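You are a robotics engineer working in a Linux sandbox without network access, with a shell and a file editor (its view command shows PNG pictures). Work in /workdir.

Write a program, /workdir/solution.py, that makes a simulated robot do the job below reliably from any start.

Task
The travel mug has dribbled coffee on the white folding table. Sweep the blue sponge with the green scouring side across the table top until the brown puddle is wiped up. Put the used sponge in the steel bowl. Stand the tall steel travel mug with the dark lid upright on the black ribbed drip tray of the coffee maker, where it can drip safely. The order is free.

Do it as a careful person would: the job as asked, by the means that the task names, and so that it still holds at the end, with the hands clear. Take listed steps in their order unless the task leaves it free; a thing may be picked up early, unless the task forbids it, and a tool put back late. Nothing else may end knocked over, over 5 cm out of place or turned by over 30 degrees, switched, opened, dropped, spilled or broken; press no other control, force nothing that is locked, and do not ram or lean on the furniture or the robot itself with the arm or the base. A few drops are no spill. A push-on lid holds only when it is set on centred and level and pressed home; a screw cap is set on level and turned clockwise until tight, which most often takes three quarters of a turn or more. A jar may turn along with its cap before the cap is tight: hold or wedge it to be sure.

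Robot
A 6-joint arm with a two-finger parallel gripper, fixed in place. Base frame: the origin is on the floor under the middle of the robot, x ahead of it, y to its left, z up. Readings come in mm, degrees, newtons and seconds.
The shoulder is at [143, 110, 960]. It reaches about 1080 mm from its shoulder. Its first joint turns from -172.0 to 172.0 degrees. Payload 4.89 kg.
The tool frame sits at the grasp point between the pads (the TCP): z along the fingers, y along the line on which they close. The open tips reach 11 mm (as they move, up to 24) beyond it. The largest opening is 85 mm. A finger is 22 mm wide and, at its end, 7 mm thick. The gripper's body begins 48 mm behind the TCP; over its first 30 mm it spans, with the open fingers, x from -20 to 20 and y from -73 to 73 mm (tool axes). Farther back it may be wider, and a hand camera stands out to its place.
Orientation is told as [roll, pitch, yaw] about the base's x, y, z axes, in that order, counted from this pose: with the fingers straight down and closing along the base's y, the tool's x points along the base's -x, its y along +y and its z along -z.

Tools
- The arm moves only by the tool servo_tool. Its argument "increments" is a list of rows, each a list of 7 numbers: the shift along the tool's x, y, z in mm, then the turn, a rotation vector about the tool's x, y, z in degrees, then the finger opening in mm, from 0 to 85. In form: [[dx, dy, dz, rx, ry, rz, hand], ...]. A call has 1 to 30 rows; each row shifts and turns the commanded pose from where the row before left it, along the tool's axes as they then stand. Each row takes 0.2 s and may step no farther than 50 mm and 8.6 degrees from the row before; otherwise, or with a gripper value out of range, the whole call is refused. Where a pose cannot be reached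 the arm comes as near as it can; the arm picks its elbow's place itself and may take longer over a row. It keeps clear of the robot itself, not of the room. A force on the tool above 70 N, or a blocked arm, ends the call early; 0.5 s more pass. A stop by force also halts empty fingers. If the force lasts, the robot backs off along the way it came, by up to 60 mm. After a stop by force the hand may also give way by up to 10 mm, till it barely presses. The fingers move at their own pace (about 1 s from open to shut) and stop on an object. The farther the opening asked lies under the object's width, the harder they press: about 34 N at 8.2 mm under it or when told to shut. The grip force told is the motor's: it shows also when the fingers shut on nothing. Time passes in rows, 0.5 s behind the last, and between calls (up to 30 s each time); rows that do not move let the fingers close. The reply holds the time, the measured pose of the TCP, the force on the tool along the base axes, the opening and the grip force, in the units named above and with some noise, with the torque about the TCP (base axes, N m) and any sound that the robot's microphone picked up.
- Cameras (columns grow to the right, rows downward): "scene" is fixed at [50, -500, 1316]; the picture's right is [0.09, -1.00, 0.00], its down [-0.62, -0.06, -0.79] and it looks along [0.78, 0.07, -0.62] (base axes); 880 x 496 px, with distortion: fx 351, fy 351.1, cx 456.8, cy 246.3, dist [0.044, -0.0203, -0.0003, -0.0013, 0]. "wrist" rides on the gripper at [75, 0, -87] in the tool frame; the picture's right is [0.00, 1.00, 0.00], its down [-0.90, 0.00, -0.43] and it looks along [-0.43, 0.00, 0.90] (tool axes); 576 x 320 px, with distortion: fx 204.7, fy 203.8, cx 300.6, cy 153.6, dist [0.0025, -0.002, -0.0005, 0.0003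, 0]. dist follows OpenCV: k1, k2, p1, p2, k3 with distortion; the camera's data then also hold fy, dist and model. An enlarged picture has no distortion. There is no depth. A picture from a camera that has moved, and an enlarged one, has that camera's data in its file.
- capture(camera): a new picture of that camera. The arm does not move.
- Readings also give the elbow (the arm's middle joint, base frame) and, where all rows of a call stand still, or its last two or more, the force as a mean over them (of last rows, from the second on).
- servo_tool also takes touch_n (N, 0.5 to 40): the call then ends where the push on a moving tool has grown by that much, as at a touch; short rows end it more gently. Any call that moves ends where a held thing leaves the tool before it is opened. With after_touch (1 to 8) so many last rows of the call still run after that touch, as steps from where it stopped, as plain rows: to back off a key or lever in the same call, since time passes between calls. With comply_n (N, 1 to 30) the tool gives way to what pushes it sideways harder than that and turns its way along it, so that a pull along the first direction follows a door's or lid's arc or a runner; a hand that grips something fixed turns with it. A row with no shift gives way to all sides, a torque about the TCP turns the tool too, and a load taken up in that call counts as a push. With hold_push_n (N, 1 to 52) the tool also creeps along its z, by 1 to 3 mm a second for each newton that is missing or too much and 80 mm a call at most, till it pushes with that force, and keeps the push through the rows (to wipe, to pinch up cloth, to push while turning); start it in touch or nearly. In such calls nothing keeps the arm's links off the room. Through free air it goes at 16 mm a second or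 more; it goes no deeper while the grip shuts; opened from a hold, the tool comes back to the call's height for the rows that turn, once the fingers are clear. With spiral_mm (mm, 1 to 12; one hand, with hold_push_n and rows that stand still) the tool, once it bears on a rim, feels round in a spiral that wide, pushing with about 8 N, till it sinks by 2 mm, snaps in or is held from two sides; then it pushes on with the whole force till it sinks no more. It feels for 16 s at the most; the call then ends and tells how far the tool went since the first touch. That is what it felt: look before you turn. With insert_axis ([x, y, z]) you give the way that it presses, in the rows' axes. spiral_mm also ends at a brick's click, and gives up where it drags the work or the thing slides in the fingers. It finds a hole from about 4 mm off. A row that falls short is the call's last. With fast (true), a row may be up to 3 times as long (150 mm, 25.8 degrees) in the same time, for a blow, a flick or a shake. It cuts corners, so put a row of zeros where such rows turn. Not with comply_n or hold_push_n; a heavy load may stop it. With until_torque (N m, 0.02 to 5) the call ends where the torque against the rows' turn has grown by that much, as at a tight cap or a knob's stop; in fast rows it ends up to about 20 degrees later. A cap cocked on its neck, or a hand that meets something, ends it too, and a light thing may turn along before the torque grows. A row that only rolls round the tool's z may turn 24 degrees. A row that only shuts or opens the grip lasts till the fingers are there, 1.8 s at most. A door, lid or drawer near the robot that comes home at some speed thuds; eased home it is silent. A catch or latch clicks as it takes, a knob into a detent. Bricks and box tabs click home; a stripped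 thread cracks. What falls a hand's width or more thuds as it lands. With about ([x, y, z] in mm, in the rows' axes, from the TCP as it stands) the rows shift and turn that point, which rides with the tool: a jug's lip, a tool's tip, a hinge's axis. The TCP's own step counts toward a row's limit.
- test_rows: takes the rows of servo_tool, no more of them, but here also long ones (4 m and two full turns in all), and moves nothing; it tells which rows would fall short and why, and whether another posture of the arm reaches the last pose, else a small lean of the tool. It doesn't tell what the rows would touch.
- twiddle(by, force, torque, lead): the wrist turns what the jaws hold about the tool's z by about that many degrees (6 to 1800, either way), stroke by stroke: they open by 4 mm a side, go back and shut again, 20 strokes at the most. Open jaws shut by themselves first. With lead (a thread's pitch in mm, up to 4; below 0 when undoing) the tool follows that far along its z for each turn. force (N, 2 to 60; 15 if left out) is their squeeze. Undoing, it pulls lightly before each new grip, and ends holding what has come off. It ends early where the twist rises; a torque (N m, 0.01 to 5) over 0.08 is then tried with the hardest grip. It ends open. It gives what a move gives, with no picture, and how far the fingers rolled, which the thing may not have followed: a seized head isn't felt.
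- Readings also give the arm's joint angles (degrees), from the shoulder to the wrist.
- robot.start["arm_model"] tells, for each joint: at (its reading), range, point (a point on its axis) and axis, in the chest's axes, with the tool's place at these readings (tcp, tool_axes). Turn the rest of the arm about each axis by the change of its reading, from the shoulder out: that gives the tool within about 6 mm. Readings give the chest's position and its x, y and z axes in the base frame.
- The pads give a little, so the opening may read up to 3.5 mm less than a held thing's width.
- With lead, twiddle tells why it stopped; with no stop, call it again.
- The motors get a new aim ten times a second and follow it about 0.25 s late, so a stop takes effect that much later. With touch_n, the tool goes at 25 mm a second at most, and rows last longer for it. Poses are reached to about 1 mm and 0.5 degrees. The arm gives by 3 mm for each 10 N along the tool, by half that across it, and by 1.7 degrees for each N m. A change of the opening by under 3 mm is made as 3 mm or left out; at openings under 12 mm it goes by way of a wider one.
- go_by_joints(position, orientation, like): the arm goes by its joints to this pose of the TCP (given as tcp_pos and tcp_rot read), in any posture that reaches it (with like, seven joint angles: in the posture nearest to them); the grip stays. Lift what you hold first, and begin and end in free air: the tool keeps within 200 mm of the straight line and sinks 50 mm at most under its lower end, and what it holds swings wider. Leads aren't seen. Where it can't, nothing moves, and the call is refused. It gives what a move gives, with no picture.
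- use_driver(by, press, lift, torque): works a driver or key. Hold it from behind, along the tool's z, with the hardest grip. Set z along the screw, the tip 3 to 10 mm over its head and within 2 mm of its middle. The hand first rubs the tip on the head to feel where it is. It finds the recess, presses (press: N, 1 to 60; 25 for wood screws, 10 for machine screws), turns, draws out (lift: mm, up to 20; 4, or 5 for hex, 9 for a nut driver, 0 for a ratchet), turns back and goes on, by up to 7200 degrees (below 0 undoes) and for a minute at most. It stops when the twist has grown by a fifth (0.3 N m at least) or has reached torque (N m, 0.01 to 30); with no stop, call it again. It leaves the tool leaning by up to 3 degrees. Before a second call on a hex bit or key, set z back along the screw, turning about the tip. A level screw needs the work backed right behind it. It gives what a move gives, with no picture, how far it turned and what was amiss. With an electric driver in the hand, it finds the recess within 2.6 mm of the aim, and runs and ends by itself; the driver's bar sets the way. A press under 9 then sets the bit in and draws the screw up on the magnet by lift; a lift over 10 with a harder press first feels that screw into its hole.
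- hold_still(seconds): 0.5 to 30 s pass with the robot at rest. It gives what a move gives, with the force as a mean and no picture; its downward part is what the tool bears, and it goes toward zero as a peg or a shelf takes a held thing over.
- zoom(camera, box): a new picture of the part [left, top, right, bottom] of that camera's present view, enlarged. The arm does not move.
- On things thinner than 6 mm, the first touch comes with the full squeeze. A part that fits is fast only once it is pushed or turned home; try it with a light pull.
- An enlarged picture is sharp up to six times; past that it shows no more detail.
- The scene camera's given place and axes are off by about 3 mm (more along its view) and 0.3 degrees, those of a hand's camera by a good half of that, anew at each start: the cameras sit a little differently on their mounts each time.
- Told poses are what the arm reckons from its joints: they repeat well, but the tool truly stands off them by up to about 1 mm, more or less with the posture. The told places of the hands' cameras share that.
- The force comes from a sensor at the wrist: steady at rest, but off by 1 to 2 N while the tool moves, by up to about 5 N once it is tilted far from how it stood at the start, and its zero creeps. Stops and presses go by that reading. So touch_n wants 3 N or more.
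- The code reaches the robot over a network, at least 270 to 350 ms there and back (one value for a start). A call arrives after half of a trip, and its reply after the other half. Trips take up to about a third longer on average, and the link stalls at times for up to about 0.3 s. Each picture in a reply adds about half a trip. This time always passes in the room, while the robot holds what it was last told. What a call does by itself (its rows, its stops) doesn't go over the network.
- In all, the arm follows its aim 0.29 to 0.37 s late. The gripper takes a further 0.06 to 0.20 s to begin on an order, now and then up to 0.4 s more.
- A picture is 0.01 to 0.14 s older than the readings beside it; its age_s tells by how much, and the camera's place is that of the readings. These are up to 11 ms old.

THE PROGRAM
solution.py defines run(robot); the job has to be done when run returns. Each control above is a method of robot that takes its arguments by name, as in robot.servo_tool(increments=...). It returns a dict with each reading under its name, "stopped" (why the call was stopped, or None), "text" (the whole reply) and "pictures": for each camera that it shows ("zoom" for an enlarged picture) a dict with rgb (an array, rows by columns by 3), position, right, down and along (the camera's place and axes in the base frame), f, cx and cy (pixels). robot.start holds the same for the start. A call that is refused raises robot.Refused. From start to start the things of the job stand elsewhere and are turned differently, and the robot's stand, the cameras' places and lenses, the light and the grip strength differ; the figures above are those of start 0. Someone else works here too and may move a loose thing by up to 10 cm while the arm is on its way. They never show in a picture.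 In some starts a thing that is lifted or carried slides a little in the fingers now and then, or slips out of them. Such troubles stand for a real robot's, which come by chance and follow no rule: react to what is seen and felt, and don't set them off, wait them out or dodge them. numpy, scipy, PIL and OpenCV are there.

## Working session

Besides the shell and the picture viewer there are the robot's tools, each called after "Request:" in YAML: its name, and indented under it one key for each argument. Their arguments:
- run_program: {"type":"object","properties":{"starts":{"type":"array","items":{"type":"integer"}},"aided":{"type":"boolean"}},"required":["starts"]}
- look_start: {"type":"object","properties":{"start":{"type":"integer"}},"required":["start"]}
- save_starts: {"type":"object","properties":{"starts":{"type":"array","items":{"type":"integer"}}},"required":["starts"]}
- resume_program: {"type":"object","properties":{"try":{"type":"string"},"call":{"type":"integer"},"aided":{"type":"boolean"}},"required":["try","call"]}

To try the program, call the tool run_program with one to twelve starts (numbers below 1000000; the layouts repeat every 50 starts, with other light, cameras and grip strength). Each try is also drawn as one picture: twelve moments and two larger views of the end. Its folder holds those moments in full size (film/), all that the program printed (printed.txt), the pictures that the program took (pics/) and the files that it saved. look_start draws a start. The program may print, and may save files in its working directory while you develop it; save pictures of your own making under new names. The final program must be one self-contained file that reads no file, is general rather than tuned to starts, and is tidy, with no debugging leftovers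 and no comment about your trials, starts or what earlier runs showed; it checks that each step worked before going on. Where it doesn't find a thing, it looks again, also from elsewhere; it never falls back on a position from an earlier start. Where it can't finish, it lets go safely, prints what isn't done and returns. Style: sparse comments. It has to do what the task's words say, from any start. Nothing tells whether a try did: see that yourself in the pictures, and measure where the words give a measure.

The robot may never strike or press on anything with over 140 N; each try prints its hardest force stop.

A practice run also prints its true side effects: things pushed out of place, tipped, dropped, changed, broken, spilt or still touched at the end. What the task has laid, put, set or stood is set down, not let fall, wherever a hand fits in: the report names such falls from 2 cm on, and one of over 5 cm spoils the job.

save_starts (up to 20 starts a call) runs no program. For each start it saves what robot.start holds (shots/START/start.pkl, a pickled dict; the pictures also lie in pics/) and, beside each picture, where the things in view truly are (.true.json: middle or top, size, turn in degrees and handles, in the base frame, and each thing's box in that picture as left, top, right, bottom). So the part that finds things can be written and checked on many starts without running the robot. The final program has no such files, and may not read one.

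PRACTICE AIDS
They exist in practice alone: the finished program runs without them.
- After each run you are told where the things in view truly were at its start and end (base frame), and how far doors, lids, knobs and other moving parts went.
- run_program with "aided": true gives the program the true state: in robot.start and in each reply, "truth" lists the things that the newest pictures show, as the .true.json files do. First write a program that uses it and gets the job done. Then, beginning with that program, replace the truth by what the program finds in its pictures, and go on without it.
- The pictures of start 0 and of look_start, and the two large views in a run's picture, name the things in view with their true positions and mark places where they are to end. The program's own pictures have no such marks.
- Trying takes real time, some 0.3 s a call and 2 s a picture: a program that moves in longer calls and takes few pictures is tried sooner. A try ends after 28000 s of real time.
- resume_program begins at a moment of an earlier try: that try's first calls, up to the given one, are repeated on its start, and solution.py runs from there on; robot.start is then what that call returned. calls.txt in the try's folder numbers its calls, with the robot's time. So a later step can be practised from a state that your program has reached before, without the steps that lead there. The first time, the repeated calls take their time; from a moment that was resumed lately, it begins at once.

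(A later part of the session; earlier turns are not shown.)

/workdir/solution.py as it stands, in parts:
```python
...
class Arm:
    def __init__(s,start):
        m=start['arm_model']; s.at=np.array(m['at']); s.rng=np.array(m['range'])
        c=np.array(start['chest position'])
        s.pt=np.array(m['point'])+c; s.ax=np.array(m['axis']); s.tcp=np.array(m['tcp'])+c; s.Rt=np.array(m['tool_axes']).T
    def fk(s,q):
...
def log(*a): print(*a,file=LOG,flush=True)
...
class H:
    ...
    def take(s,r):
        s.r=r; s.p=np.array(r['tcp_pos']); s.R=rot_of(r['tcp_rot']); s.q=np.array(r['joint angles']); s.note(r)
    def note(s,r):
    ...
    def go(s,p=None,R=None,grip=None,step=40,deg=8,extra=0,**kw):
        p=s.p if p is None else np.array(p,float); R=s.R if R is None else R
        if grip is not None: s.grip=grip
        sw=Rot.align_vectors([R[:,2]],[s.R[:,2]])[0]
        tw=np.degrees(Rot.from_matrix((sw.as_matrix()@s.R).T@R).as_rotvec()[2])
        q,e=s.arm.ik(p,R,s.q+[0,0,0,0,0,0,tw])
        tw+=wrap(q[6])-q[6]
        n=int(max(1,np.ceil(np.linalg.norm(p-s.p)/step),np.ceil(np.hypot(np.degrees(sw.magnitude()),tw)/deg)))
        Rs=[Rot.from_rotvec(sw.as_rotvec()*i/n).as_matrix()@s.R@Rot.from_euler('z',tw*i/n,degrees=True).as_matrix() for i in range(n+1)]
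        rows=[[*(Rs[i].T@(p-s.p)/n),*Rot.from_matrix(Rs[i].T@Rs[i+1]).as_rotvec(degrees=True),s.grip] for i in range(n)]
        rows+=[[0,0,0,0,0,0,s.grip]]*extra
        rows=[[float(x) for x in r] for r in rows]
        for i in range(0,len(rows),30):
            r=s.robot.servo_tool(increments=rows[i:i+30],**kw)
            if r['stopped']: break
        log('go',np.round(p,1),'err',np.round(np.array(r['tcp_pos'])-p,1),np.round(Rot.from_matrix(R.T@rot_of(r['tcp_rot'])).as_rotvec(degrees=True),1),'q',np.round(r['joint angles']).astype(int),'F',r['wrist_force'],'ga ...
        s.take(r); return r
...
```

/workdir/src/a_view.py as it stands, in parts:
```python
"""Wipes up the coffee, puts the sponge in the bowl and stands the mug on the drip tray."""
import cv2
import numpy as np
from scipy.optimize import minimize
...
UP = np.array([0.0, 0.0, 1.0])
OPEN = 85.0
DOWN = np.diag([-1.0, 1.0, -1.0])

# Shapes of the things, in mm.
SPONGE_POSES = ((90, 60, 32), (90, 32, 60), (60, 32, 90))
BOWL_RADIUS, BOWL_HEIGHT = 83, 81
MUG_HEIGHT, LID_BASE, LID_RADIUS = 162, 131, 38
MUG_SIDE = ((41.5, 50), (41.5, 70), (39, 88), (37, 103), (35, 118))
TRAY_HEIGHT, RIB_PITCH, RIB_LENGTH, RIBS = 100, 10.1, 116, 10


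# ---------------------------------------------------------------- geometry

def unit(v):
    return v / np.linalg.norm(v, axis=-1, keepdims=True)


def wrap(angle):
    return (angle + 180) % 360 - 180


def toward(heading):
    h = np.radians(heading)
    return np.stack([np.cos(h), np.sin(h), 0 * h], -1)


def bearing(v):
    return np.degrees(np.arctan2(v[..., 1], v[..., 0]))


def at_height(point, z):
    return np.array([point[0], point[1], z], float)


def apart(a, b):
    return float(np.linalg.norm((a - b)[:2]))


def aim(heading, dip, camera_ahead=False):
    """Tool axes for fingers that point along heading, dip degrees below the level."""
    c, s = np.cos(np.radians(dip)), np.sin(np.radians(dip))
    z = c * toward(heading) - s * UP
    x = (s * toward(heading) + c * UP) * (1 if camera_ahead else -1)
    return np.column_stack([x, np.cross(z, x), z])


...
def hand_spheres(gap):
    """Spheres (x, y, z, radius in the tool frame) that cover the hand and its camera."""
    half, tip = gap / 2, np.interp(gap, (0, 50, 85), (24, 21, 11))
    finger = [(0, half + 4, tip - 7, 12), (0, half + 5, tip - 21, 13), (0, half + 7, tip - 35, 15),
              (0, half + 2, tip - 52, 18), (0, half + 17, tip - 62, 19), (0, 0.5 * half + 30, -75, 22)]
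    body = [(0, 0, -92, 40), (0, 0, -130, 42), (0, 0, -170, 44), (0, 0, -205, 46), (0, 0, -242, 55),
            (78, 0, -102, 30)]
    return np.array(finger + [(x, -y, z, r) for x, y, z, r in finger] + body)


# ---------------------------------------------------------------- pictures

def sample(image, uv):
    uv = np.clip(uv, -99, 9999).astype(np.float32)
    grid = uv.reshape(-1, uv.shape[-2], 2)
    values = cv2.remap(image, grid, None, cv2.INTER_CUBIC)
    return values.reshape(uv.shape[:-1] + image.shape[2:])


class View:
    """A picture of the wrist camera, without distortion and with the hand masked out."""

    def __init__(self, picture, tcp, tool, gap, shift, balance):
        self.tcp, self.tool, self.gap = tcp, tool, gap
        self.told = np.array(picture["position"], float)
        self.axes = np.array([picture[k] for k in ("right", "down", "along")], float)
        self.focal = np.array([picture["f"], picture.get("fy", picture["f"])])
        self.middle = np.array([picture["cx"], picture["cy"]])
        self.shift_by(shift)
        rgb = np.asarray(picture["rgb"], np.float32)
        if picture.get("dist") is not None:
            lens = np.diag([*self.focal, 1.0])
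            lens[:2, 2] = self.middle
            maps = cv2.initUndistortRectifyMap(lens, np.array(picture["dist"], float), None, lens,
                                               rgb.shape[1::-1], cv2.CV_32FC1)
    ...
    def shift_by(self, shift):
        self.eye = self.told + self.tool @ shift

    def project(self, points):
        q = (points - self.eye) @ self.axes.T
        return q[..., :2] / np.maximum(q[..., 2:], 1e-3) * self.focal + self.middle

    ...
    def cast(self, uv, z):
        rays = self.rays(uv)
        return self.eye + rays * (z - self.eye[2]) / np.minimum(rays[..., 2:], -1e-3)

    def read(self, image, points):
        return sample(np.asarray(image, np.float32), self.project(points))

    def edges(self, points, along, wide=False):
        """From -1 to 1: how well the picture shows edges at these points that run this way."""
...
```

```bash
cd /workdir; cat > src/b_find.py <<'E'


# ---------------------------------------------------------------- finding things

def camera_shift(views):
    """How far the camera sits off its told place, judged by the open fingertips."""
    lines = [((11, 44, 11), (11, 48, 11)), ((8, 42.6, 11), (-4, 42.6, 11)), ((11, 49.4, 9), (11, 49.4, 1)),
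             ((-10.2, 42.6, 2), (-10.2, 42.6, -22)), ((11, 46.5, -25.8), (11, 48.5, -25.8))]
    ends = np.array(lines + [[(x, -y, z) for x, y, z in line] for line in lines])
    points = np.linspace(ends[:, 0], ends[:, 1], 6)
    along = unit(ends[:, 1] - ends[:, 0])

    def score(shift):
        fits = [v.edges(v.tcp + (points - shift + v.shift) @ v.tool.T, along @ v.tool.T).mean() for v in views]
        return np.mean(fits) - 0.001 * shift @ shift

    grid = 1.3 * np.mgrid[-3:4, -3:4, -3:4].reshape(3, -1).T
    shift, fit = climb(score, max(grid, key=score), [0.5] * 3)
    return shift if fit > 0.25 else np.zeros(3)


def patches(view, mask, least):
    """Each patch of the mask: its pixels, the share of white around it, and whether all of it shows."""
    count, labels, stats, _ = cv2.connectedComponentsWithStats(np.uint8(mask * view.free > 0))
    for i in 1 + np.flatnonzero(stats[1:, cv2.CC_STAT_AREA] >= least):
        patch = np.uint8(labels == i)
        close, inner, outer = (cv2.dilate(patch, np.ones((k, k))) > 0 for k in (3, 9, 15))
        ring = outer & ~inner & (view.free > 0)
        if ring.any():
            yield np.argwhere(patch)[:, ::-1], view.white[ring].mean(), view.free[close].all()


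def footprint(view, pixels, z):
    """Middle and area of what these pixels cover at height z."""
    points = view.cast(pixels, z)
    areas = ((points - view.eye) @ view.axes[2]) ** 3 / (view.eye[2] - z) / view.focal.prod()
    return areas @ points / areas.sum(), areas.sum()


def find_puddle(views):
    """Points of the puddle. Two views of it give their height, which is the table's."""
    seen = [(view, pixels) for view in views for pixels, white, whole in patches(view, view.brown, 40)
            if white > 0.6 and whole]
    best, best_score = None, 0
    for (a, in_a), (b, in_b) in combinations(seen, 2):
        baseline = np.linalg.norm(a.eye - b.eye)
        if baseline < 100:
            continue
        low, high = ((footprint(a, in_a, z)[0] - footprint(b, in_b, z)[0])[:2] for z in (0, 500))
        z = 500 * low @ (low - high) / np.sum((low - high) ** 2)
        (at_a, area_a), (at_b, area_b) = footprint(a, in_a, z), footprint(b, in_b, z)
        agree = 450 < z < 950 and apart(at_a, at_b) < 8 and 0.7 < area_a / area_b < 1.4
        if agree and np.hypot(*at_a[:2]) < REACH and area_a * baseline > best_score:
            best, best_score = np.vstack([a.cast(in_a, z), b.cast(in_b, z)]), area_a * baseline
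    return best


def find_stains(view, puddle):
    """Points of brown on the table where the puddle was."""
    stains = [np.zeros((0, 3))]
    for pixels, white, _ in patches(view, view.brown, 3):
        points = view.cast(pixels, puddle[0, 2])
        if white > 0.4 and np.linalg.norm(puddle - points.mean(0), axis=1).min() < 45:
            stains.append(points)
    return np.vstack(stains)


def sponge_corners(foot, heading, size):
    signs = np.mgrid[-1:2:2, -1:2:2, -1:2:2].reshape(3, -1).T
    size = np.array(size)
    rounded = np.vstack([signs * (size / 2 - 5 * (size == side)) for side in SPONGE_POSES[0][:2]])
    return foot + size[2] / 2 * UP + rounded @ np.array([toward(heading), toward(heading + 90), UP])


def find_sponge(view, table):
    """The sponge, if all of it shows on the table."""
    best, best_fit = None, 0.72
    for pixels, white, whole in patches(view, view.spongy > 0.8, 80):
        middle, sides, turn = cv2.minAreaRect(view.cast(pixels, table + 25)[:, :2].astype(np.float32))
        if not whole or white < 0.15 or min(sides) < 25 or max(sides) > 200 or np.hypot(*middle) > REACH:
            continue
        patch = np.zeros(view.grey.shape, np.uint8)
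        patch[pixels[:, 1], pixels[:, 0]] = 1
        share = view.spongy * cv2.dilate(patch, np.ones((7, 7)))
        running = np.cumsum(2 * share - 1, 1, dtype=np.float32) / share.sum()

        def overlap(pose, size):
            corners = view.project(sponge_corners(at_height(pose, table), pose[2], size))
            hull = cv2.convexHull(corners.astype(np.float32))[:, 0].clip(2, np.array(patch.shape[::-1]) - 3)
            edge = np.linspace(hull, np.roll(hull, -1, 0), 17)
            return np.sum(sample(running, (edge[1:] + edge[:-1]) / 2 - (0.5, 0)) * np.diff(edge[..., 1], axis=0))

        for size, doubt in zip(SPONGE_POSES, (0, 0.04, 0.04)):
            for heading in (turn, turn + 90):
                pose, fit = climb(lambda p: overlap(p, size), (*middle, heading), (8, 8, 15))
                if fit - doubt > best_fit:
                    best, best_fit = Sponge(at_height(pose, table), pose[2], size), fit - doubt
    return best


def bowl_outline(view, feet):
    """Points of the rim, its way there, and how much colour speaks against bare steel."""
    angles = np.arange(0, 360, 9.0)
    rim = feet + BOWL_RADIUS * toward(angles) + BOWL_HEIGHT * UP
    inside = feet + 0.85 * BOWL_RADIUS * toward(angles[::4]) + BOWL_HEIGHT * UP
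    coloured = np.clip(4 * view.read(view.chroma, inside) - 1, 0, 1) * view.read(view.clear, inside)
    return rim, toward(angles + 90), coloured.mean(-1)


def mug_outline(view, feet):
    """Points of the lid's edges and the flanks, their way, and how light the lid would be."""
    to_eye = view.eye - feet
    front = bearing(to_eye)
    flank = np.degrees(np.arccos(np.clip(LID_RADIUS / np.linalg.norm(to_eye[..., :2], axis=-1), 0, 1)))
    points, along = [], []
    for z, angles in ((MUG_HEIGHT, np.arange(0, 360, 18.0)), (LID_BASE, np.arange(-60, 61, 15.0))):
        points.append(feet + LID_RADIUS * toward(front + angles) + z * UP)
        along.append(toward(front + angles + 90))
    radius, z = np.array(MUG_FLANK).T[..., None]
    for side in (front - flank, front + flank):
        points.append(feet + radius * toward(side) + z * UP)
        along.append(np.broadcast_to(UP, points[-1].shape))
    band = feet + LID_RADIUS * toward(front + np.array([-35, 0, 35])) + (LID_BASE + 14) * UP
    light = np.clip(view.read(view.grey, band) / 50 - 1.7, 0, 1).mean(-1)
    return np.concatenate(points, -2), np.concatenate(along, -2), light


def outline_fit(views, outline, feet, wide=False):
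    """How well the views show the outline of a thing that stands at each of these feet."""
    total, seen = 0, 0.3
    for view in views:
        points, along, misfit = outline(view, np.reshape(feet, (-1, 1, 3)))
        clear = view.read(view.clear, points).clip(0, 1)
        total += ((view.edges(points, along, wide) - 0.5 * misfit[:, None]) * clear).mean(-1)
        seen += clear.mean(-1)
    return total / seen


def find_standing(views, outline, around, span, least):
    """The foot of the thing with this outline within span of around, if it fits at least so well."""
    distance = min(np.linalg.norm(view.eye - around - 100 * UP) for view in views)
    grid = square(around, span, np.clip(distance / 50, 2, 7))
    fits = np.array([outline_fit(views, outline, row, True) for row in grid], np.float32)
    peaks = np.argwhere(fits == cv2.dilate(fits, np.ones((5, 5))))
    best = None
    for peak in sorted(map(tuple, peaks), key=lambda p: -fits[p])[:4]:
        foot = grid[peak]
        for wide in (True, False):
            foot, fit = climb(lambda f: outline_fit(views, outline, f, wide)[0] - 4e-4 * (f[2] - around[2]) ** 2,
                              foot, (3, 3, 3))
        if fit > least and np.abs(foot - around).max() < span + 10:
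            best, least = foot, fit
    return best


def rib_fit(view, centre, heading):
    """How well the view shows the tray's ribs, and no more ribs beyond them."""
    rows = (np.arange(-1, RIBS + 1) - (RIBS - 1) / 2) * RIB_PITCH
    columns = np.array([-1.2, -1.06, *np.linspace(-0.94, 0.94, 9), 1.06, 1.2]) * RIB_LENGTH / 2
    ahead = toward(heading)
    points = centre + rows[:, None, None] * ahead + columns[:, None] * toward(heading + 90)
    on_ribs = np.zeros(points.shape[:2], bool)
    on_ribs[1:-1, 2:-2] = True
    rib, before, behind = (np.log(view.read(view.grey, points + k * RIB_PITCH * ahead).clip(0) + 10)
                           for k in (0, -0.5, 0.5))
    contrast = np.minimum(rib - before, rib - behind)
    contrast = np.tanh(contrast / (np.abs(contrast[on_ribs]).mean() + 0.02)) * view.read(view.clear, points)
    return (contrast[on_ribs].sum() - 0.5 * contrast[~on_ribs].clip(0).sum()) / on_ribs.sum()


def find_tray(view, table):
    """The drip tray, by its ribs."""
    z = table + TRAY_HEIGHT
    grid = square(view.cast(np.array(view.grey.shape[::-1]) / 2, z), 400, 2)
    grey = view.read(view.grey, grid).clip(0)
    level = np.log(grey + 10)
    usable = cv2.erode(view.read(view.clear, grid), np.ones((7, 7))) * (cv2.blur(grey, (9, 9)) < 130)
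    ripple = np.tanh(8 * (level - cv2.GaussianBlur(level, (0, 0), 2))) * usable
    peaks = []
    for heading in range(0, 180, 10):
        phase = 2 * np.pi / RIB_PITCH * grid @ toward(heading)
        power = np.hypot(*(cv2.blur(ripple * wave(phase), (15, 15)) for wave in (np.cos, np.sin)))
        power = cv2.GaussianBlur(power, (0, 0), 14)
        peaks.append((power.max(), heading, grid.reshape(-1, 3)[power.argmax()]))
    _, heading, centre = max(peaks)
    heading += 180 * (toward(heading) @ centre < 0)

    def score(x):
        return rib_fit(view, np.array(x[:3]), x[3]) - 2e-4 * (x[2] - z) ** 2

    trials = [(*centre + a * toward(heading) + b * toward(heading + 90), heading + turn)
              for a in range(-22, 23, 2) for b in range(-21, 22, 7) for turn in range(-6, 7, 3)]
    best, fit = climb(score, max(trials, key=score), (2, 2, 2, 1))
    return Tray(best[:3], wrap(best[3])) if fit > 0.45 else None
E
python - <<'E'
s=open('/workdir/src/a_view.py').read()
s=s.replace('''import cv2
import numpy as np''','''from collections import namedtuple
from itertools import combinations, product

import cv2
import numpy as np''')
s=s.replace("OPEN = 85.0\n","OPEN = 85.0\nREACH = 1100\n")
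s=s.replace("MUG_SIDE = ((41.5, 50), (41.5, 70), (39, 88), (37, 103), (35, 118))","MUG_FLANK = ((41.5, 50), (41.5, 70), (39, 88), (37, 103), (35, 118), (38, 137), (38, 146), (38, 155))")
s=s.replace("""RIBS = 100, 10.1, 116, 10
""","""RIBS = 100, 10.1, 116, 10
# The coffee maker on its drawer stand: boxes from the tray's middle (ahead, left) and the table (up).
MACHINE = np.array([[(-100, -232, 0), (240, 112, 80)], [(-125, -115, 0), (-100, 5, 62)],
                    [(-60, -86, 0), (60, 86, 100)], [(58, -200, 0), (240, 90, 430)],
                    [(-62, -75, 295), (58, 75, 430)], [(-95, -75, 390), (58, 75, 430)]])

Sponge = namedtuple("Sponge", "foot heading size")
Tray = namedtuple("Tray", "centre heading")
""")
s=s.replace('''def aim(heading''','''def square(middle, span, step):
    """A level grid of points around middle."""
    steps = np.arange(-span, span + step / 2, step)
    return middle + np.dstack([*np.meshgrid(steps, steps), np.zeros((len(steps), len(steps)))])


def aim(heading''')
s=s.replace("        self.eye = self.told + self.tool @ shift\n","        self.shift, self.eye = shift, self.told + self.tool @ shift\n")
s=s.replace("(0, 0, -242, 55),\n            (78","(0, 0, -242, 55),\n            (0, 0, -285, 50), (78")
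open('/workdir/src/a_view.py','w').write(s)
E
cat > src/c_hand.py <<'E'


# ---------------------------------------------------------------- moving

class Trouble(Exception):
    """A step did not go as it should."""


class Arm:
    """The arm's kinematics, to tell which poses it reaches."""

    def __init__(self, start):
        model, chest = start["arm_model"], np.array(start["chest position"], float)
        self.at, self.range, self.axes = (np.array(model[k], float) for k in ("at", "range", "axis"))
        self.points, self.tcp = model["point"] + chest, model["tcp"] + chest
        self.tool = np.array(model["tool_axes"], float).T

    def solve(self, pos, rot, angles):
        """Joint angles for this pose in the posture of these angles, or None."""
        angles, posture = np.array(angles, float), np.sign(angles[5])
        for _ in range(60):
            turn, shift, points, axes = np.eye(3), np.zeros(3), [], []
            for point, axis, angle in zip(self.points, self.axes, np.radians(angles - self.at)):
                points.append(turn @ point + shift)
                axes.append(turn @ axis)
                turn = turn @ cv2.Rodrigues(axis * angle)[0]
                shift = points[-1] - turn @ point
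            tcp = turn @ self.tcp + shift
            error = np.r_[pos - tcp, 300 * Rotation.from_matrix(rot @ (turn @ self.tool).T).as_rotvec()]
            if np.linalg.norm(error) < 0.3:
                joints = np.r_[angles[:6], wrap(angles[6])]
                margin = np.minimum(joints - self.range[:, 0], self.range[:, 1] - joints) - (4, 4, -9, 14, 4, 4, 4)
                return angles if margin.min() > 0 and posture * angles[5] > 12 else None
            jacobian = np.vstack([np.cross(axes, tcp - np.array(points)).T, 300 * np.array(axes).T])
            step = jacobian.T @ np.linalg.solve(jacobian @ jacobian.T + 100 * np.eye(6), error)
            angles += np.degrees(step * min(1, 0.3 / np.abs(step).max()))
        return None


class Hand:
    """The gripper with its camera. A pose is (position, axes) of the tool."""

    def __init__(self, robot):
        self.robot, self.arm = robot, Arm(robot.start)
        self.grip, self.shift, self.balance = OPEN, np.zeros(3), None
        self.note(robot.start)
        self.pose = self.pos, self.rot

    def note(self, reply):
        self.pos = np.array(reply["tcp_pos"], float)
        self.rot = Rotation.from_euler("xyz", reply["tcp_rot"], degrees=True).as_matrix() @ DOWN
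        self.angles = np.array(reply["joint angles"], float)
        self.force = np.array(reply["wrist_force"], float)
        self.gap, self.squeeze = reply["finger_gap"], reply["gripper_force"]
        return reply

    @property
    def flipped(self):
        return self.angles[5] < 0

    def look(self, box=None):
        reply = self.robot.capture(camera="wrist") if box is None else self.robot.zoom(camera="wrist", box=box)
        picture = self.note(reply)["pictures"]["wrist" if box is None else "zoom"]
        view = View(picture, self.pos, self.rot, self.gap, self.shift, self.balance)
        self.pose, self.balance = (self.pos, self.rot), view.balance
        return view

    def steps(self, poses, stride):
        """Small steps from here through these poses, or None where the arm cannot follow."""
        (pos, rot), angles, steps = self.pose, self.angles, []
        for goal, turned in poses:
            swing = Rotation.align_vectors([turned[:, 2]], [rot[:, 2]])[0]
            twist = Rotation.from_matrix((swing.as_matrix() @ rot).T @ turned).as_rotvec(degrees=True)[2]
            angles = self.arm.solve(goal, turned, angles + np.r_[np.zeros(6), twist])
            if angles is None:
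                return None
            # Roll the way round that keeps the last joint off its stop.
            twist += wrap(angles[6]) - angles[6]
            angles[6] = wrap(angles[6])
            count = max(np.linalg.norm(goal - pos) / stride, np.hypot(np.degrees(swing.magnitude()), twist) / 8)
            for t in np.linspace(0, 1, int(count) + 2)[1:]:
                roll = Rotation.from_euler("z", t * twist, degrees=True).as_matrix()
                steps.append((pos + t * (goal - pos), cv2.Rodrigues(t * swing.as_rotvec())[0] @ rot @ roll))
            pos, rot = goal, turned
        return steps

    def move(self, *poses, stride=40, rest=1, touch=None):
        """Goes through these poses. With touch (N) it stops at a touch and tells whether there was one."""
        steps = self.steps(poses, stride)
        if steps is None:
            raise Trouble("a pose is out of reach")
        steps = [self.pose] + steps
        steps += steps[-1:] * rest
        rows = [[*map(float, a.T @ (q - p)), *map(float, Rotation.from_matrix(a.T @ b).as_rotvec(degrees=True)),
                 float(self.grip)] for (p, a), (q, b) in zip(steps, steps[1:])]
        for i in range(0, len(rows), 30):
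            options = {"touch_n": touch} if touch else {}
            stopped = self.note(self.robot.servo_tool(increments=rows[i:i + 30], **options))["stopped"]
            if stopped:
                self.pose = self.pos, self.rot
                if touch and "force" in stopped:
                    return True
                raise Trouble(stopped)
        self.pose = steps[-1]
        if np.linalg.norm(self.pos - self.pose[0]) > 10 or np.abs(self.rot - self.pose[1]).max() > 0.07:
            self.pose = self.pos, self.rot
            raise Trouble("the arm fell short of a pose")
        return False

    def shift_by(self, shift, **how):
        return self.move((self.pose[0] + shift, self.pose[1]), **how)

    def set_grip(self, opening):
        self.grip = opening
        self.move(rest=4)

    def change_posture(self, pos, rot, flipped):
        like = [bearing(pos) - 12, 0, 0, 105, *((20, -90) if flipped else (100, 90)), 0]
        angles = self.arm.solve(pos, rot, like)
        rpy = Rotation.from_matrix(rot @ DOWN).as_euler("xyz", degrees=True)
        self.note(self.robot.go_by_joints(position=pos.tolist(), orientation=rpy.tolist(), like=angles.tolist()))
        self.pose = self.pos, self.rot
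        if self.flipped != flipped:
            raise Trouble("the wrist did not turn over")
E
cat > src/d_job.py <<'E'


# ---------------------------------------------------------------- the job

# Headings from the robot, and dips of the fingers, to look round from.
LOOKOUTS = ((-18, 80), (-40, 66), (-60, 74), (-48, 86), (-28, 58), (-80, 72), (2, 70), (-54, 58))
ZOOMS = ([144, 70, 432, 230], [0, 70, 288, 230], [288, 70, 576, 230])
CARRIED = {None: [], "sponge": [(x, 0, 20, 27) for x in (-22, 0, 22)], "mug": [(x, 0, 0, 43) for x in (0, -40, -76)]}
NECK = 119


class Job:
    def __init__(self, robot):
        self.hand = Hand(robot)
        self.table = self.puddle = self.stains = self.sponge = self.bowl = self.mug = self.tray = None
        self.held = self.taken_at = None

    # -- keeping clear

    def room(self, pos, rot, gap=None, ignore=None):
        """The least distance from the hand, with what it holds, to the things that stand about."""
        spheres = np.vstack([hand_spheres(gap or self.hand.grip), *CARRIED[self.held]])
        centres, gaps = pos + spheres[:, :3] @ rot.T, [np.full(len(spheres), 999.0)]
        for name, radius, height in (("bowl", BOWL_RADIUS + 2, BOWL_HEIGHT), ("mug", 42, MUG_HEIGHT)):
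            foot = getattr(self, name)
            if foot is not None and name not in (ignore, self.held):
                out, up = np.linalg.norm((centres - foot)[:, :2], axis=1), centres[:, 2] - foot[2] - height
                gaps.append(box_distance(np.c_[out - radius, up]))
                if name == "bowl":
                    gaps[-1] = np.maximum(gaps[-1], np.hypot(out, up) - radius - 6)
        if self.tray is not None:
            axes = np.array([toward(self.tray.heading), toward(self.tray.heading + 90), UP])
            local = (centres - at_height(self.tray.centre, self.table)) @ axes.T
            gaps += [box_distance(np.maximum(low - local, local - high)) for low, high in MACHINE]
        return (np.min(gaps, 0) - spheres[:, 3]).min()

    def roomiest(self, options, enough=25, **how):
        """Of these (drawback, poses) options, the poses that are in reach and leave the most room."""
        def merit(option):
            return min(enough, *(self.room(*pose, **how) for pose in option[1])) - option[0]

        for _, poses in sorted(options, key=merit, reverse=True):
            if self.hand.steps(poses, 1000):
                return poses
        raise Trouble("no way to reach it")

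    def travel(self, pos, rot):
        """Goes to a pose, backward or upward round what is in the way."""
        start, turned = self.hand.pose
        wanted = min(20, self.room(start, turned) - 1, self.room(pos, rot) - 1)
        back = -toward(bearing(start + pos))
        routes = [[(pos, rot)]]
        for up, away in sorted(product((0, 60, 130, 220), (0, 70, 140, 220)), key=lambda d: 2 * d[0] + d[1])[1:]:
            first, last = (start + up * UP + away * back, turned), (pos + up * UP + away * back, rot)
            routes += [[*via, (pos, rot)] for via in ([first], [last], [first, last])]
        for route in routes:
            steps = self.hand.steps(route, 15)
            if steps and all(self.room(*step) >= wanted for step in steps):
                return self.hand.move(*route, stride={None: 40, "sponge": 30, "mug": 20}[self.held])
        raise Trouble("no clear way")

    def posture(self, flipped):
        """Turns the wrist over: flipped, it holds the fingers level with the camera above them."""
        if self.hand.flipped != flipped:
            poses = {False: (530 * toward(-40) + 1090 * UP, aim(-45, 90)),
                     True: (620 * toward(-40) + 1070 * UP, aim(-42, 0, True))}
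            self.travel(*poses[not flipped])
            self.hand.change_posture(*poses[flipped], flipped)

    # -- looking round

    def survey(self, *wanted):
        """Looks from one place after another till it knows where the wanted things are."""
        hand, views = self.hand, []
        for heading, dip in LOOKOUTS:
            if all(getattr(self, name) is not None for name in wanted):
                return
            rot = aim(heading, dip - 48, True) if hand.flipped else aim(heading, dip)
            self.travel(550 * toward(heading) + 1090 * UP, rot)
            views.append(hand.look())
            if self.table is None and (len(views) < 3 or not self.measure_table(views)):
                continue
            for view in reversed(views):
                if self.sponge is None and "sponge" in wanted:
                    self.sponge = find_sponge(view, self.table)
            middle = at_height(700 * toward(-35), self.table)
            for name, outline in (("bowl", bowl_outline), ("mug", mug_outline)):
                if getattr(self, name) is None and name in wanted:
                    setattr(self, name, find_standing(views[-3:], outline, middle, 550, 0.33))
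            for box in ZOOMS:
                if self.tray is None and "tray" in wanted:
                    self.tray = find_tray(hand.look(box), self.table)
        missing = [name for name in wanted if getattr(self, name) is None]
        if missing:
            raise Trouble("not found: " + ", ".join(missing))

    def measure_table(self, views):
        self.hand.shift = camera_shift(views)
        for view in views:
            view.shift_by(self.hand.shift)
        self.puddle = self.stains = find_puddle(views)
        if self.puddle is not None:
            self.table = self.puddle[0, 2]
        return self.table is not None

    def look_round(self):
        self.survey("table", "sponge", "bowl", "mug", "tray")

    # -- holding

    def still_held(self):
        return self.hand.gap > self.hand.grip + 0.3 and self.hand.squeeze > 1.5

    def check_held(self):
        if not self.still_held():
            raise Trouble(f"the {self.held} is not in the fingers")

    def recover(self):
        """After trouble: lets go of nothing that is still held, and backs off a little."""
        hand = self.hand
        hand.move(rest=2)
        if self.held and self.still_held():
            return
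        if self.held:
            setattr(self, self.held, None)
            self.held = None
        hand.set_grip(OPEN)
        if self.table is not None and hand.pos[2] < self.table + 260:
            hand.shift_by(-110 * hand.rot[:, 2], stride=20)

    def put_back(self):
        """Sets what is held down where it was taken."""
        if self.held:
            pos, rot = self.taken_at
            self.travel(pos + 20 * UP, rot)
            self.hand.move((pos - 5 * UP, rot), stride=2, touch=3)
            self.hand.set_grip(OPEN)
            self.held = None
            self.hand.shift_by(-110 * rot[:, 2], stride=20)

    # -- the sponge

    def sponge_grasp(self, opening):
        foot, heading, size = self.sponge
        grasp = foot + max(34, size[2] - 15) * UP
        options = []
        for side, lean, slide in product((0, 180), (0, -8, 8, -15, 15), (0, -12, 12)):
            rot = aim(heading + side, 90) @ Rotation.from_euler("x", lean, degrees=True).as_matrix()
            pos = grasp + slide * rot[:, 0]
            drawback = 0.4 * abs(lean) + 0.3 * abs(slide) + 2 * (toward(heading + side) @ foot < 0)
            options.append((drawback, [(pos - d * rot[:, 2], rot) for d in (70, 35, 0)]))
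        return self.roomiest(options, 12, gap=opening)[::2]

    def take_sponge(self):
        hand = self.hand
        self.posture(False)
        for _ in range(5):
            self.survey("sponge")
            expected = self.sponge
            hover, _ = self.sponge_grasp(expected.size[1] + 16)
            self.travel(*hover)
            self.sponge = find_sponge(hand.look(), self.table)
            if (self.sponge and apart(self.sponge.foot, expected.foot) < 12
                    and abs(wrap(2 * (self.sponge.heading - expected.heading))) < 24):
                break
        else:
            raise Trouble("the sponge does not keep its place")
        width = self.sponge.size[1]
        hover, grasp = self.sponge_grasp(width + 16)
        hand.grip = width + 16
        self.travel(*hover)
        if hand.move(grasp, stride=5, touch=5):
            raise Trouble("a finger met something on the way down to the sponge")
        hand.set_grip(0.7 * width)
        self.held, self.taken_at = "sponge", grasp
        hand.move(hover, stride=15)
        self.check_held()

    def inspect(self):
        """Looks down on the puddle's place for stains, and for where the bowl stands now."""
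        middle = self.puddle.mean(0)
        options = []
        for heading in range(0, 360, 15):
            rot = aim(heading, 90, True)
            drawback = 10 * abs(rot[:, 0] @ unit(self.bowl - middle)) - rot[:, 0] @ self.hand.rot[:, 0]
            options.append((drawback, [(middle - 75 * rot[:, 0] + 220 * UP, rot)]))
        self.travel(*self.roomiest(options)[0])
        view = self.hand.look()
        bowl = find_standing([view], bowl_outline, at_height(self.bowl, self.table), 120, 0.3)
        self.bowl = self.bowl if bowl is None else bowl
        self.stains = find_stains(self.hand.look([140, 0, 460, 178]), self.puddle)

    def sweep(self):
        """Sweeps the sponge to and fro across the stains, broadside on."""
        hand, options = self.hand, []
        z = self.table + self.taken_at[0][2] - self.sponge.foot[2]
        for heading in range(0, 360, 15):
            rot = aim(heading, 90, True)
            x, y = (self.stains @ rot[:, :2]).T
            spread = max(8, np.ptp(x) / 2 - 20)
            lanes = (x.min() + x.max()) / 2 + np.linspace(-spread, spread, 2 + int(spread // 12))
            ends = [y.min() - 25, y.max() + 25]
            corners = [(lane, end) for i, lane in enumerate([*lanes, lanes.mean()]) for end in ends[::(-1) ** i]]
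            drawback = -2 * rot[:, 0] @ hand.rot[:, 0]
            path = [c for a, b in zip(corners, corners[1:]) for c in np.linspace(a, b, 3)[:2]] + corners[-1:]
            options.append((drawback, [(at_height(rot[:, :2] @ c, z), rot) for c in path]))
        path = self.roomiest(options, 35)
        start, rot = path[0]
        self.travel(start + 35 * UP, rot)
        hand.move((start - 7 * UP, rot), stride=3, touch=4)
        self.check_held()
        pressed = max(hand.pos[2] - 3, z - 8)
        hand.move(*[(at_height(pos, pressed), rot) for pos, _ in path], stride=20)
        hand.shift_by(50 * UP, stride=20)
        self.check_held()

    def wipe(self):
        self.survey("table", "bowl")
        if not self.held:
            self.take_sponge()
        for _ in range(5):
            self.inspect()
            if not len(self.stains):
                return
            self.sweep()
        raise Trouble("stains remain")

    def bowl_approach(self):
        """Poses short of the bowl, over it and in it; a far bowl needs the fingers slanted."""
        rim, options = self.bowl + BOWL_HEIGHT * UP, []
        for dip, turn in product(range(85, 44, -5), (-30, -45, 15, 30)):
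            heading = bearing(rim) + turn
            rot = aim(heading, dip, True)
            short = rim - 95 * toward(heading) + 110 * UP
            poses = [(short, rot)] + [(rim + d * rot[:, 2], rot) for d in (-70, 10, 50)]
            options.append((0.5 * (85 - dip) + 0.1 * abs(turn + 30), poses))
        return self.roomiest(options, ignore="bowl")

    def bowl_stays(self):
        expected = self.bowl
        self.bowl = find_standing([self.hand.look()], bowl_outline, at_height(expected, self.table), 120, 0.24)
        return self.bowl is not None and apart(self.bowl, expected) < 15

    def stow_sponge(self):
        hand = self.hand
        self.survey("table")
        if not self.held:
            self.take_sponge()
        for _ in range(6):
            self.survey("bowl")
            self.travel(*self.bowl_approach()[0])
            if self.bowl_stays():
                self.travel(*self.bowl_approach()[1])
                if self.bowl_stays():
                    break
        else:
            raise Trouble("the bowl does not keep its place")
        short, over, inside, bottom = self.bowl_approach()
        self.check_held()
        hand.move(over, inside, stride=15)
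        hand.move(bottom, stride=3, touch=3)
        hand.set_grip(OPEN)
        self.held = self.sponge = None
        hand.move(over, short, stride=20)
        if not self.sponge_in_bowl(hand.look()):
            raise Trouble("the sponge does not show in the bowl")

    def sponge_in_bowl(self, view):
        bowl = find_standing([view], bowl_outline, at_height(self.bowl, self.table), 120, 0.24)
        self.bowl = self.bowl if bowl is None else bowl
        for pixels, _, _ in patches(view, view.spongy > 0.8, 80):
            middle, area = footprint(view, pixels, self.table + 45)
            if apart(middle, self.bowl) < 55 and 1500 < area < 12000:
                return True
        return False

    # -- the mug

    def near_tray(self, ahead, left, z):
        return at_height(self.tray.centre + ahead * toward(self.tray.heading) + left * toward(self.tray.heading + 90), z)

    def sight_tray(self):
        for left, turn in ((60, -10), (0, 0), (110, -25)):
            self.survey("tray")
            self.travel(self.near_tray(-160, left, self.table + 230), aim(self.tray.heading + turn, 25, True))
            self.tray = find_tray(self.hand.look([100, 10, 500, 232]), self.table)
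            if self.tray:
                return
        raise Trouble("the drip tray does not show from close by")

    def mug_approach(self):
        """Poses to see the mug from, in front of it, and round its neck."""
        neck, options = self.mug + NECK * UP, []
        for turn in range(-60, 61, 10):
            heading = self.tray.heading + turn
            level = aim(heading, 0, True)
            above = (neck - 150 * toward(heading) + 110 * UP, aim(heading, 25, True))
            options.append((0.3 * abs(turn), [above] + [(neck - d * toward(heading), level) for d in (80, 40, 0)]))
        above, front, _, grasp = self.roomiest(options, 15, ignore="mug")
        return above, front, grasp

    def mug_stays(self, leeway):
        expected = self.mug
        self.mug = find_standing([self.hand.look()], mug_outline, expected, 120, 0.3)
        return self.mug is not None and apart(self.mug, expected) < leeway

    def take_mug(self):
        hand = self.hand
        for _ in range(6):
            self.survey("mug")
            self.travel(*self.mug_approach()[0])
            if self.mug_stays(25):
                self.travel(*self.mug_approach()[1])
                if self.mug_stays(10):
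                    break
        else:
            raise Trouble("the mug does not keep its place")
        _, front, grasp = self.mug_approach()
        if hand.move(front, grasp, stride=5, touch=5) or not self.mug_stays(6):
            raise Trouble("the mug is not between the fingers")
        hand.set_grip(55)
        self.held, self.taken_at = "mug", grasp
        hand.shift_by(14 * UP, stride=5)
        self.check_held()

    def mug_in_hand(self):
        """Where the mug's foot is from the tool, in the base's axes."""
        view = self.hand.look()
        self.check_held()
        foot = find_standing([view], mug_outline, view.tcp - (NECK + 3) * UP, 8, 0.2)
        if foot is None:
            self.put_back()
            raise Trouble("the mug sits askew in the fingers")
        return foot - view.tcp

    def stand_mug(self):
        hand = self.hand
        self.survey("table")
        if not self.held:
            self.posture(True)
            self.sight_tray()
            self.take_mug()
        level, top = aim(self.tray.heading, 0, True), self.tray.centre[2]
        self.travel(self.near_tray(-175, 40, hand.pos[2]), level)
        hand.move((self.near_tray(-175, 40, top + NECK + 19), level), stride=20)
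        offset = self.mug_in_hand()
        before, over, down = [(self.near_tray(ahead, 0, top + up) - offset, level)
                              for ahead, up in ((-120, 16), (-4, 16), (-4, -14))]
        hand.move(before, stride=20)
        if hand.move(over, stride=5, touch=6):
            hand.move(before, stride=10)
            raise Trouble("the mug met something on the way in")
        if not hand.move(down, stride=2, touch=4) or abs(hand.pos[2] + offset[2] - top) > 11:
            hand.move(over, before, stride=10)
            raise Trouble("the mug did not come to rest on the tray")
        foot = at_height(hand.pos + offset, top)
        hand.set_grip(OPEN)
        self.held = None
        hand.shift_by(-110 * level[:, 2], stride=15)
        self.mug = find_standing([hand.look()], mug_outline, foot, 20, 0.18)
        if self.mug is None:
            raise Trouble("the mug does not show upright on the tray")


def run(robot):
    job, undone = Job(robot), []
    for step, text in ((job.look_round, None), (job.wipe, "the puddle is not wiped up"),
                       (job.stow_sponge, "the sponge is not in the bowl"),
                       (job.stand_mug, "the mug is not on the drip tray")):
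        for attempt in range(5 if text else 1):
            try:
                if attempt:
                    job.recover()
                step()
                break
            except (Trouble, robot.Refused) as trouble:
                print("Trouble:", trouble)
        else:
            undone += [text] * bool(text)
    print("Not done: " + "; ".join(undone) if undone else "Done.")
E
python - <<'E'
s=open('/workdir/src/a_view.py').read()
s=s.replace('''def aim(heading''','''def box_distance(beyond):
    """Distance to a box, from how far each point lies beyond its faces."""
    return np.linalg.norm(beyond.clip(0), axis=1) + beyond.max(1).clip(None, 0)


def aim(heading''')
open('/workdir/src/a_view.py','w').write(s)
E
cat > dev/debug.py <<'E'


# ======== dev logging
import pickle as _pk, time as _tm, traceback as _tb
_LOG=open('log.txt','w'); _S={'n':0,'T':{},'last':{}}
np.set_printoptions(precision=1,suppress=True,linewidth=200)
def _log(*a): print(*a,file=_LOG,flush=True)
def _r(x):
    if isinstance(x,np.ndarray): return x if x.size<5 else ('pts',len(x),x.mean(0) if len(x) else '')
    if isinstance(x,tuple): return [_r(y) for y in x]
    if isinstance(x,float): return round(float(x),2)
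    return x
_note=Hand.note
def _n(s,r):
    _note(s,r); _S['r']=r
    for t in r.get('truth') or []:
        _S['T'][t['name']]=t
        if t['name'] in('sponge','steel bowl','travel mug'):
            c=np.array(t['centre']); l=_S['last'].get(t['name'])
            if l is None or np.linalg.norm(c-l)>1.5: _log('      ##',t['name'],c,'rel',s.rot.T@(c-s.pos),t.get('tilt',''))
            _S['last'][t['name']]=c
    return r
Hand.note=_n
_look=Hand.look
def _l(s,box=None):
    v=_look(s,box); r=_S['r']; tag=_tb.extract_stack()[-2].name+('Z' if box else '')
    _pk.dump((r['pictures']['zoom' if box else 'wrist'],dict(_S['T']),r['tcp_pos'],r['tcp_rot'],s.gap,s.shift),open(f"v_{_S['n']:02d}_{tag}.pkl",'wb'))
    _log('  look',_S['n'],tag); _S['n']+=1; return v
Hand.look=_l
_move=Hand.move
def _m(s,*p,**k):
    who='/'.join(f.name for f in _tb.extract_stack()[-3:-1]); e=''; res=None
    try: res=_move(s,*p,**k); return res
    except Trouble as t: e='TROUBLE '+str(t); raise
    finally: _log('  move',who,len(p),s.pos,'err',s.pos-p[-1][0] if p else '','q',np.round(s.angles).astype(int),'F',s.force,'gap',s.gap,s.squeeze,'t',_S['r']['time_s'],'TOUCH' if res else '',e)
Hand.move=_m
_climb=climb
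def climb(*a):
    r=_climb(*a); _S.setdefault('fits',[]).append(round(float(r[1]),2)); return r
def _wrap(name):
    f=globals()[name]
    def g(*a):
        _S['fits']=[]; t=_tm.process_time(); r=f(*a); fits=_S['fits'][1::2] if name=='find_standing' else sorted(_S['fits'])[::-1][:3]
        _log('   ',name,a[1].__name__ if name=='find_standing' else '',_r(r),fits,round(_tm.process_time()-t,1),'s'); return r
    globals()[name]=g
for _k in('camera_shift','find_puddle','find_stains','find_sponge','find_standing','find_tray'): _wrap(_k)
_rm=Job.roomiest
def _ro(s,o,enough=25,**k):
    r=_rm(s,o,enough,**k); _log('    roomiest',_tb.extract_stack()[-2].name,round(min(s.room(*p,**k) for p in r),1),'z',np.round(100*r[-1][1][:,2]),'x',round(float(bearing(r[-1][1][:,0])))); return r
Job.roomiest=_ro
_print=print
def print(*a,**k):
    _print(*a,**k)
    if 'file' not in k: _print('>>>',*a,file=_LOG,flush=True)
E
cat > dev/build.sh <<'E'
cd /workdir; if [ "$1" = final ]; then cat src/[a-d]_*.py > solution.py; else cat src/[a-d]_*.py dev/debug.py "$@" > solution.py; fi; python -m py_compile solution.py && wc -l solution.py
E
sh dev/build.sh
```

```text
926 solution.py
```

Request:
run_program:
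  starts: [22,10]
  aided: true

```text
start 22: the program crashed; ended at 2 s after 2 calls; force stops 0; side effects: sponge was laid on the spill, not wiped over it; picture: runs/009_start22/film.png
truly, at the start (base frame, mm): sponge middle [330.0, -595.0, 736.0]; steel bowl middle [839.0, -456.0, 760.0], turned 138.0 degrees; travel mug middle [658.0, -559.0, 806.0], turned 135.0 degrees; coffee maker drip tray top [393.0, -760.0, 820.0], turned -135.0 degrees
truly, at the end (base frame, mm): sponge middle [330.0, -595.0, 736.0]; steel bowl middle [839.0, -456.0, 760.0], turned 138.0 degrees; travel mug middle [658.0, -559.0, 806.0], turned 135.0 degrees; coffee maker drip tray top [393.0, -760.0, 820.0], turned -135.0 degrees; microwave time dial middle [898.0, -37.0, 892.0], turned to 0.0 degrees (shut 0.0, open 270.0)
truly, parts that move: microwave time dial turns from 0 (shut) to 270 (open) degrees: 0 at the start, 0 to 0 on the way, 0 at the end
Traceback (most recent call last):
  File "solution.py", line 866, in run
    step()
    ~~~~^^
  File "solution.py", line 599, in look_round
    self.survey("table", "sponge", "bowl", "mug", "tray")
    ~~~~~~~~~~~^^^^^^^^^^^^^^^^^^^^^^^^^^^^^^^^^^^^^^^^^^
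  File "solution.py", line 572, in survey
    views.append(hand.look())
                 ~~~~~~~~~^^
  File "solution.py", line 898, in _l
    v=_look(s,box); r=_S['r']; tag=_tb.extract_stack()[-2].name+('Z' if box else '')
  File "solution.py", line 431, in look
    picture = self.note(reply)["pictures"]["wrist" if box is None else "zoom"]
              ~~~~~~~~~^^^^^^^
  File "solution.py", line 887, in _n
    _note(s,r); _S['r']=r
    ~~~~~^^^^^
  File "solution.py", line 418, in note
    self.pos = np.array(reply["tcp_pos"], float)
                        ~~~~~^^^^^^^^^^^
KeyError: 'tcp_pos'

start 10: the program crashed; ended at 4 s after 2 calls; force stops 0; side effects: sponge was laid on the spill, not wiped over it; picture: runs/009_start10/film.png
truly, at the start (base frame, mm): sponge middle [268.0, -515.0, 736.0]; steel bowl middle [892.0, -402.0, 760.0], turned -169.0 degrees; travel mug middle [658.0, -559.0, 806.0], turned 135.0 degrees; coffee maker drip tray top [393.0, -760.0, 820.0], turned -135.0 degrees; coffee maker lid middle [391.0, -758.0, 1128.0], turned to -0.0 degrees (shut 0.0, open 80.0); small cup key middle [497.0, -797.0, 1146.0], slid to -0.0 (shut 0.0, open 2.0); medium cup key middle [464.0, -830.0, 1146.0], slid to -0.0 (shut 0.0, open 2.0); pod coffee maker middle [398.0, -842.0, 971.0], turned -135.0 degrees; large cup key middle [431.0, -863.0, 1146.0], slid to -0.0 (shut 0.0, open 2.0); coffee pod middle [394.0, -695.0, 750.0], turned 135.0 degrees; coffee maker power key middle [542.0, -830.0, 1146.0], slid to -0.0 (shut 0.0, open 2.0); coffee pod middle [344.0, -745.0, 750.0], turned 172.0 degrees; travel mug lid middle [658.0, -559.0, 874.0], turned 135.0 degrees; coffee pod middle [293.0, -795.0, 750.0], turned -151.0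 degrees
truly, at the end (base frame, mm): sponge middle [268.0, -515.0, 736.0]; steel bowl middle [892.0, -402.0, 760.0], turned -169.0 degrees; travel mug middle [658.0, -559.0, 806.0], turned 135.0 degrees; coffee maker drip tray top [393.0, -760.0, 820.0], turned -135.0 degrees; microwave time dial middle [898.0, -37.0, 892.0], turned to 0.0 degrees (shut 0.0, open 270.0)
truly, parts that move: coffee maker lid turns from 0 (shut) to 80 (open) degrees: -0 at the start, -0 to -0 on the way, -0 at the end; small cup key slides from 0 (shut) to 2 (open) mm: -0 at the start, -0 to -0 on the way, -0 at the end; medium cup key slides from 0 (shut) to 2 (open) mm: -0 at the start, -0 to -0 on the way, -0 at the end; large cup key slides from 0 (shut) to 2 (open) mm: -0 at the start, -0 to -0 on the way, -0 at the end; coffee maker power key slides from 0 (shut) to 2 (open) mm: -0 at the start, -0 to -0 on the way, -0 at the end; microwave time dial turns from 0 (shut) to 270 (open) degrees: 0 at the start, 0 to 0 on the way, 0 at the end
Traceback (most recent call last):
  File "solution.py", line 866, in run
    step()
    ~~~~^^
  File "solution.py", line 599, in look_round
    self.survey("table", "sponge", "bowl", "mug", "tray")
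    ~~~~~~~~~~~^^^^^^^^^^^^^^^^^^^^^^^^^^^^^^^^^^^^^^^^^^
  File "solution.py", line 572, in survey
    views.append(hand.look())
                 ~~~~~~~~~^^
  File "solution.py", line 898, in _l
    v=_look(s,box); r=_S['r']; tag=_tb.extract_stack()[-2].name+('Z' if box else '')
  File "solution.py", line 431, in look
    picture = self.note(reply)["pictures"]["wrist" if box is None else "zoom"]
              ~~~~~~~~~^^^^^^^
  File "solution.py", line 887, in _n
    _note(s,r); _S['r']=r
    ~~~~~^^^^^
  File "solution.py", line 418, in note
    self.pos = np.array(reply["tcp_pos"], float)
                        ~~~~~^^^^^^^^^^^
KeyError: 'tcp_pos'
```

```bash
cd /workdir; python - <<'E'
s=open('src/c_hand.py').read()
s=s.replace("""        self.pose = self.pos, self.rot

    def note""","""        self.pose = self.pos, self.rot
        eye, axes = camera_pose(robot.start["pictures"]["wrist"])
        self.mount = self.rot.T @ (eye - self.pos), axes @ self.rot

    def note""")
s=s.replace("""        reply = self.robot.capture(camera="wrist") if box is None else self.robot.zoom(camera="wrist", box=box)
        picture = self.note(reply)["pictures"]["wrist" if box is None else "zoom"]
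""","""        if box is None:
            picture = self.robot.capture(camera="wrist")["pictures"]["wrist"]
        else:
            picture = self.robot.zoom(camera="wrist", box=box)["pictures"]["zoom"]
        eye, axes = camera_pose(picture)
        self.rot = Rotation.from_matrix(axes.T @ self.mount[1]).as_matrix()
        self.pos = eye - self.rot @ self.mount[0]
""")
open('src/c_hand.py','w').write(s)
s=open('src/a_view.py').read()
s=s.replace("""        self.told = np.array(picture["position"], float)
        self.axes = np.array([picture[k] for k in ("right", "down", "along")], float)
""","""        self.told, self.axes = camera_pose(picture)
""")
s=s.replace('''class View:''','''def camera_pose(picture):
    return np.array(picture["position"], float), np.array([picture[k] for k in ("right", "down", "along")], float)


class View:''')
open('src/a_view.py','w').write(s)
s=open('dev/debug.py').read()
s=s.replace("""def _n(s,r):
    _note(s,r); _S['r']=r
    for""","""def _n(s,r):
    _note(s,r); _S['r']=r; return _tr(s,r)
def _tr(s,r):
    for""")
s=s.replace("""    v=_look(s,box); r=_S['r']; tag""","""    rb=s.robot
    class P:
        def capture(_,**k): _S['p']=rb.capture(**k); return _S['p']
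        def zoom(_,**k): _S['p']=rb.zoom(**k); return _S['p']
    s.robot=P(); p0=s.pos; v=_look(s,box); s.robot=rb; r=_tr(s,_S['p']); tag""")
s=s.replace("r['tcp_pos'],r['tcp_rot'],s.gap","s.pos,Rotation.from_matrix(s.rot@DOWN).as_euler('xyz',degrees=True),s.gap").replace("_log('  look',_S['n'],tag)","_log('  look',_S['n'],tag,s.pos-p0)")
open('dev/debug.py','w').write(s)
E
sh dev/build.sh
```

```text
941 solution.py
```

Request:
run_program:
  starts: [22]
  aided: true

```text
start 22: the program ran to its end; ended at 292 s after 129 calls; force stops 0; side effects: travel mug/cap was pushed out of place; travel mug/cap came off; picture: runs/010_start22/film.png
truly, at the start (base frame, mm): sponge middle [330.0, -595.0, 736.0]; steel bowl middle [839.0, -456.0, 760.0], turned 138.0 degrees; travel mug middle [658.0, -559.0, 806.0], turned 135.0 degrees; coffee maker drip tray top [393.0, -760.0, 820.0], turned -135.0 degrees
truly, at the end (base frame, mm): sponge middle [841.0, -456.0, 756.0]; steel bowl middle [839.0, -456.0, 760.0], turned 138.0 degrees; travel mug middle [670.0, -571.0, 806.0], turned 136.0 degrees; coffee maker drip tray top [393.0, -760.0, 820.0], turned -135.0 degrees; coffee maker lid middle [391.0, -758.0, 1128.0], turned to -0.0 degrees (shut 0.0, open 80.0)
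truly, parts that move: microwave time dial turns from 0 (shut) to 270 (open) degrees: 0 at the start, 0 to 0 on the way, 0 at the end; coffee maker lid turns from 0 (shut) to 80 (open) degrees: -0 at the start, -0 to -0 on the way, -0 at the end; pod drawer slides from 0 (shut) to 240 (open) mm: 0 at the start, 0 to 0 on the way, 0 at the end; microwave start key slides from 0 (shut) to 2 (open) mm: -0 at the start, -0 to -0 on the way, -0 at the end; microwave stop key slides from 0 (shut) to 2 (open) mm: -0 at the start, -0 to -0 on the way, -0 at the end; small cup key slides from 0 (shut) to 2 (open) mm: -0 at the start, -0 to -0 on the way, -0 at the end; medium cup key slides from 0 (shut) to 2 (open) mm: -0 at the start, -0 to -0 on the way, -0 at the end; large cup key slides from 0 (shut) to 2 (open) mm: -0 at the start, -0 to -0 on the way, -0 at the end
Trouble: stopped in row 6: the held thing left the tool; the commanded pose is now the measured one
solution.py:842: UserWarning: Gimbal lock detected. Setting third angle to zero since it is not possible to uniquely determine all angles.
  self.posture(True)
Trouble: the mug sits askew in the fingers
Trouble: the arm fell short of a pose
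Trouble: the arm fell short of a pose
Trouble: the arm fell short of a pose
Trouble: the arm fell short of a pose
Not done: the mug is not on the drip tray
```

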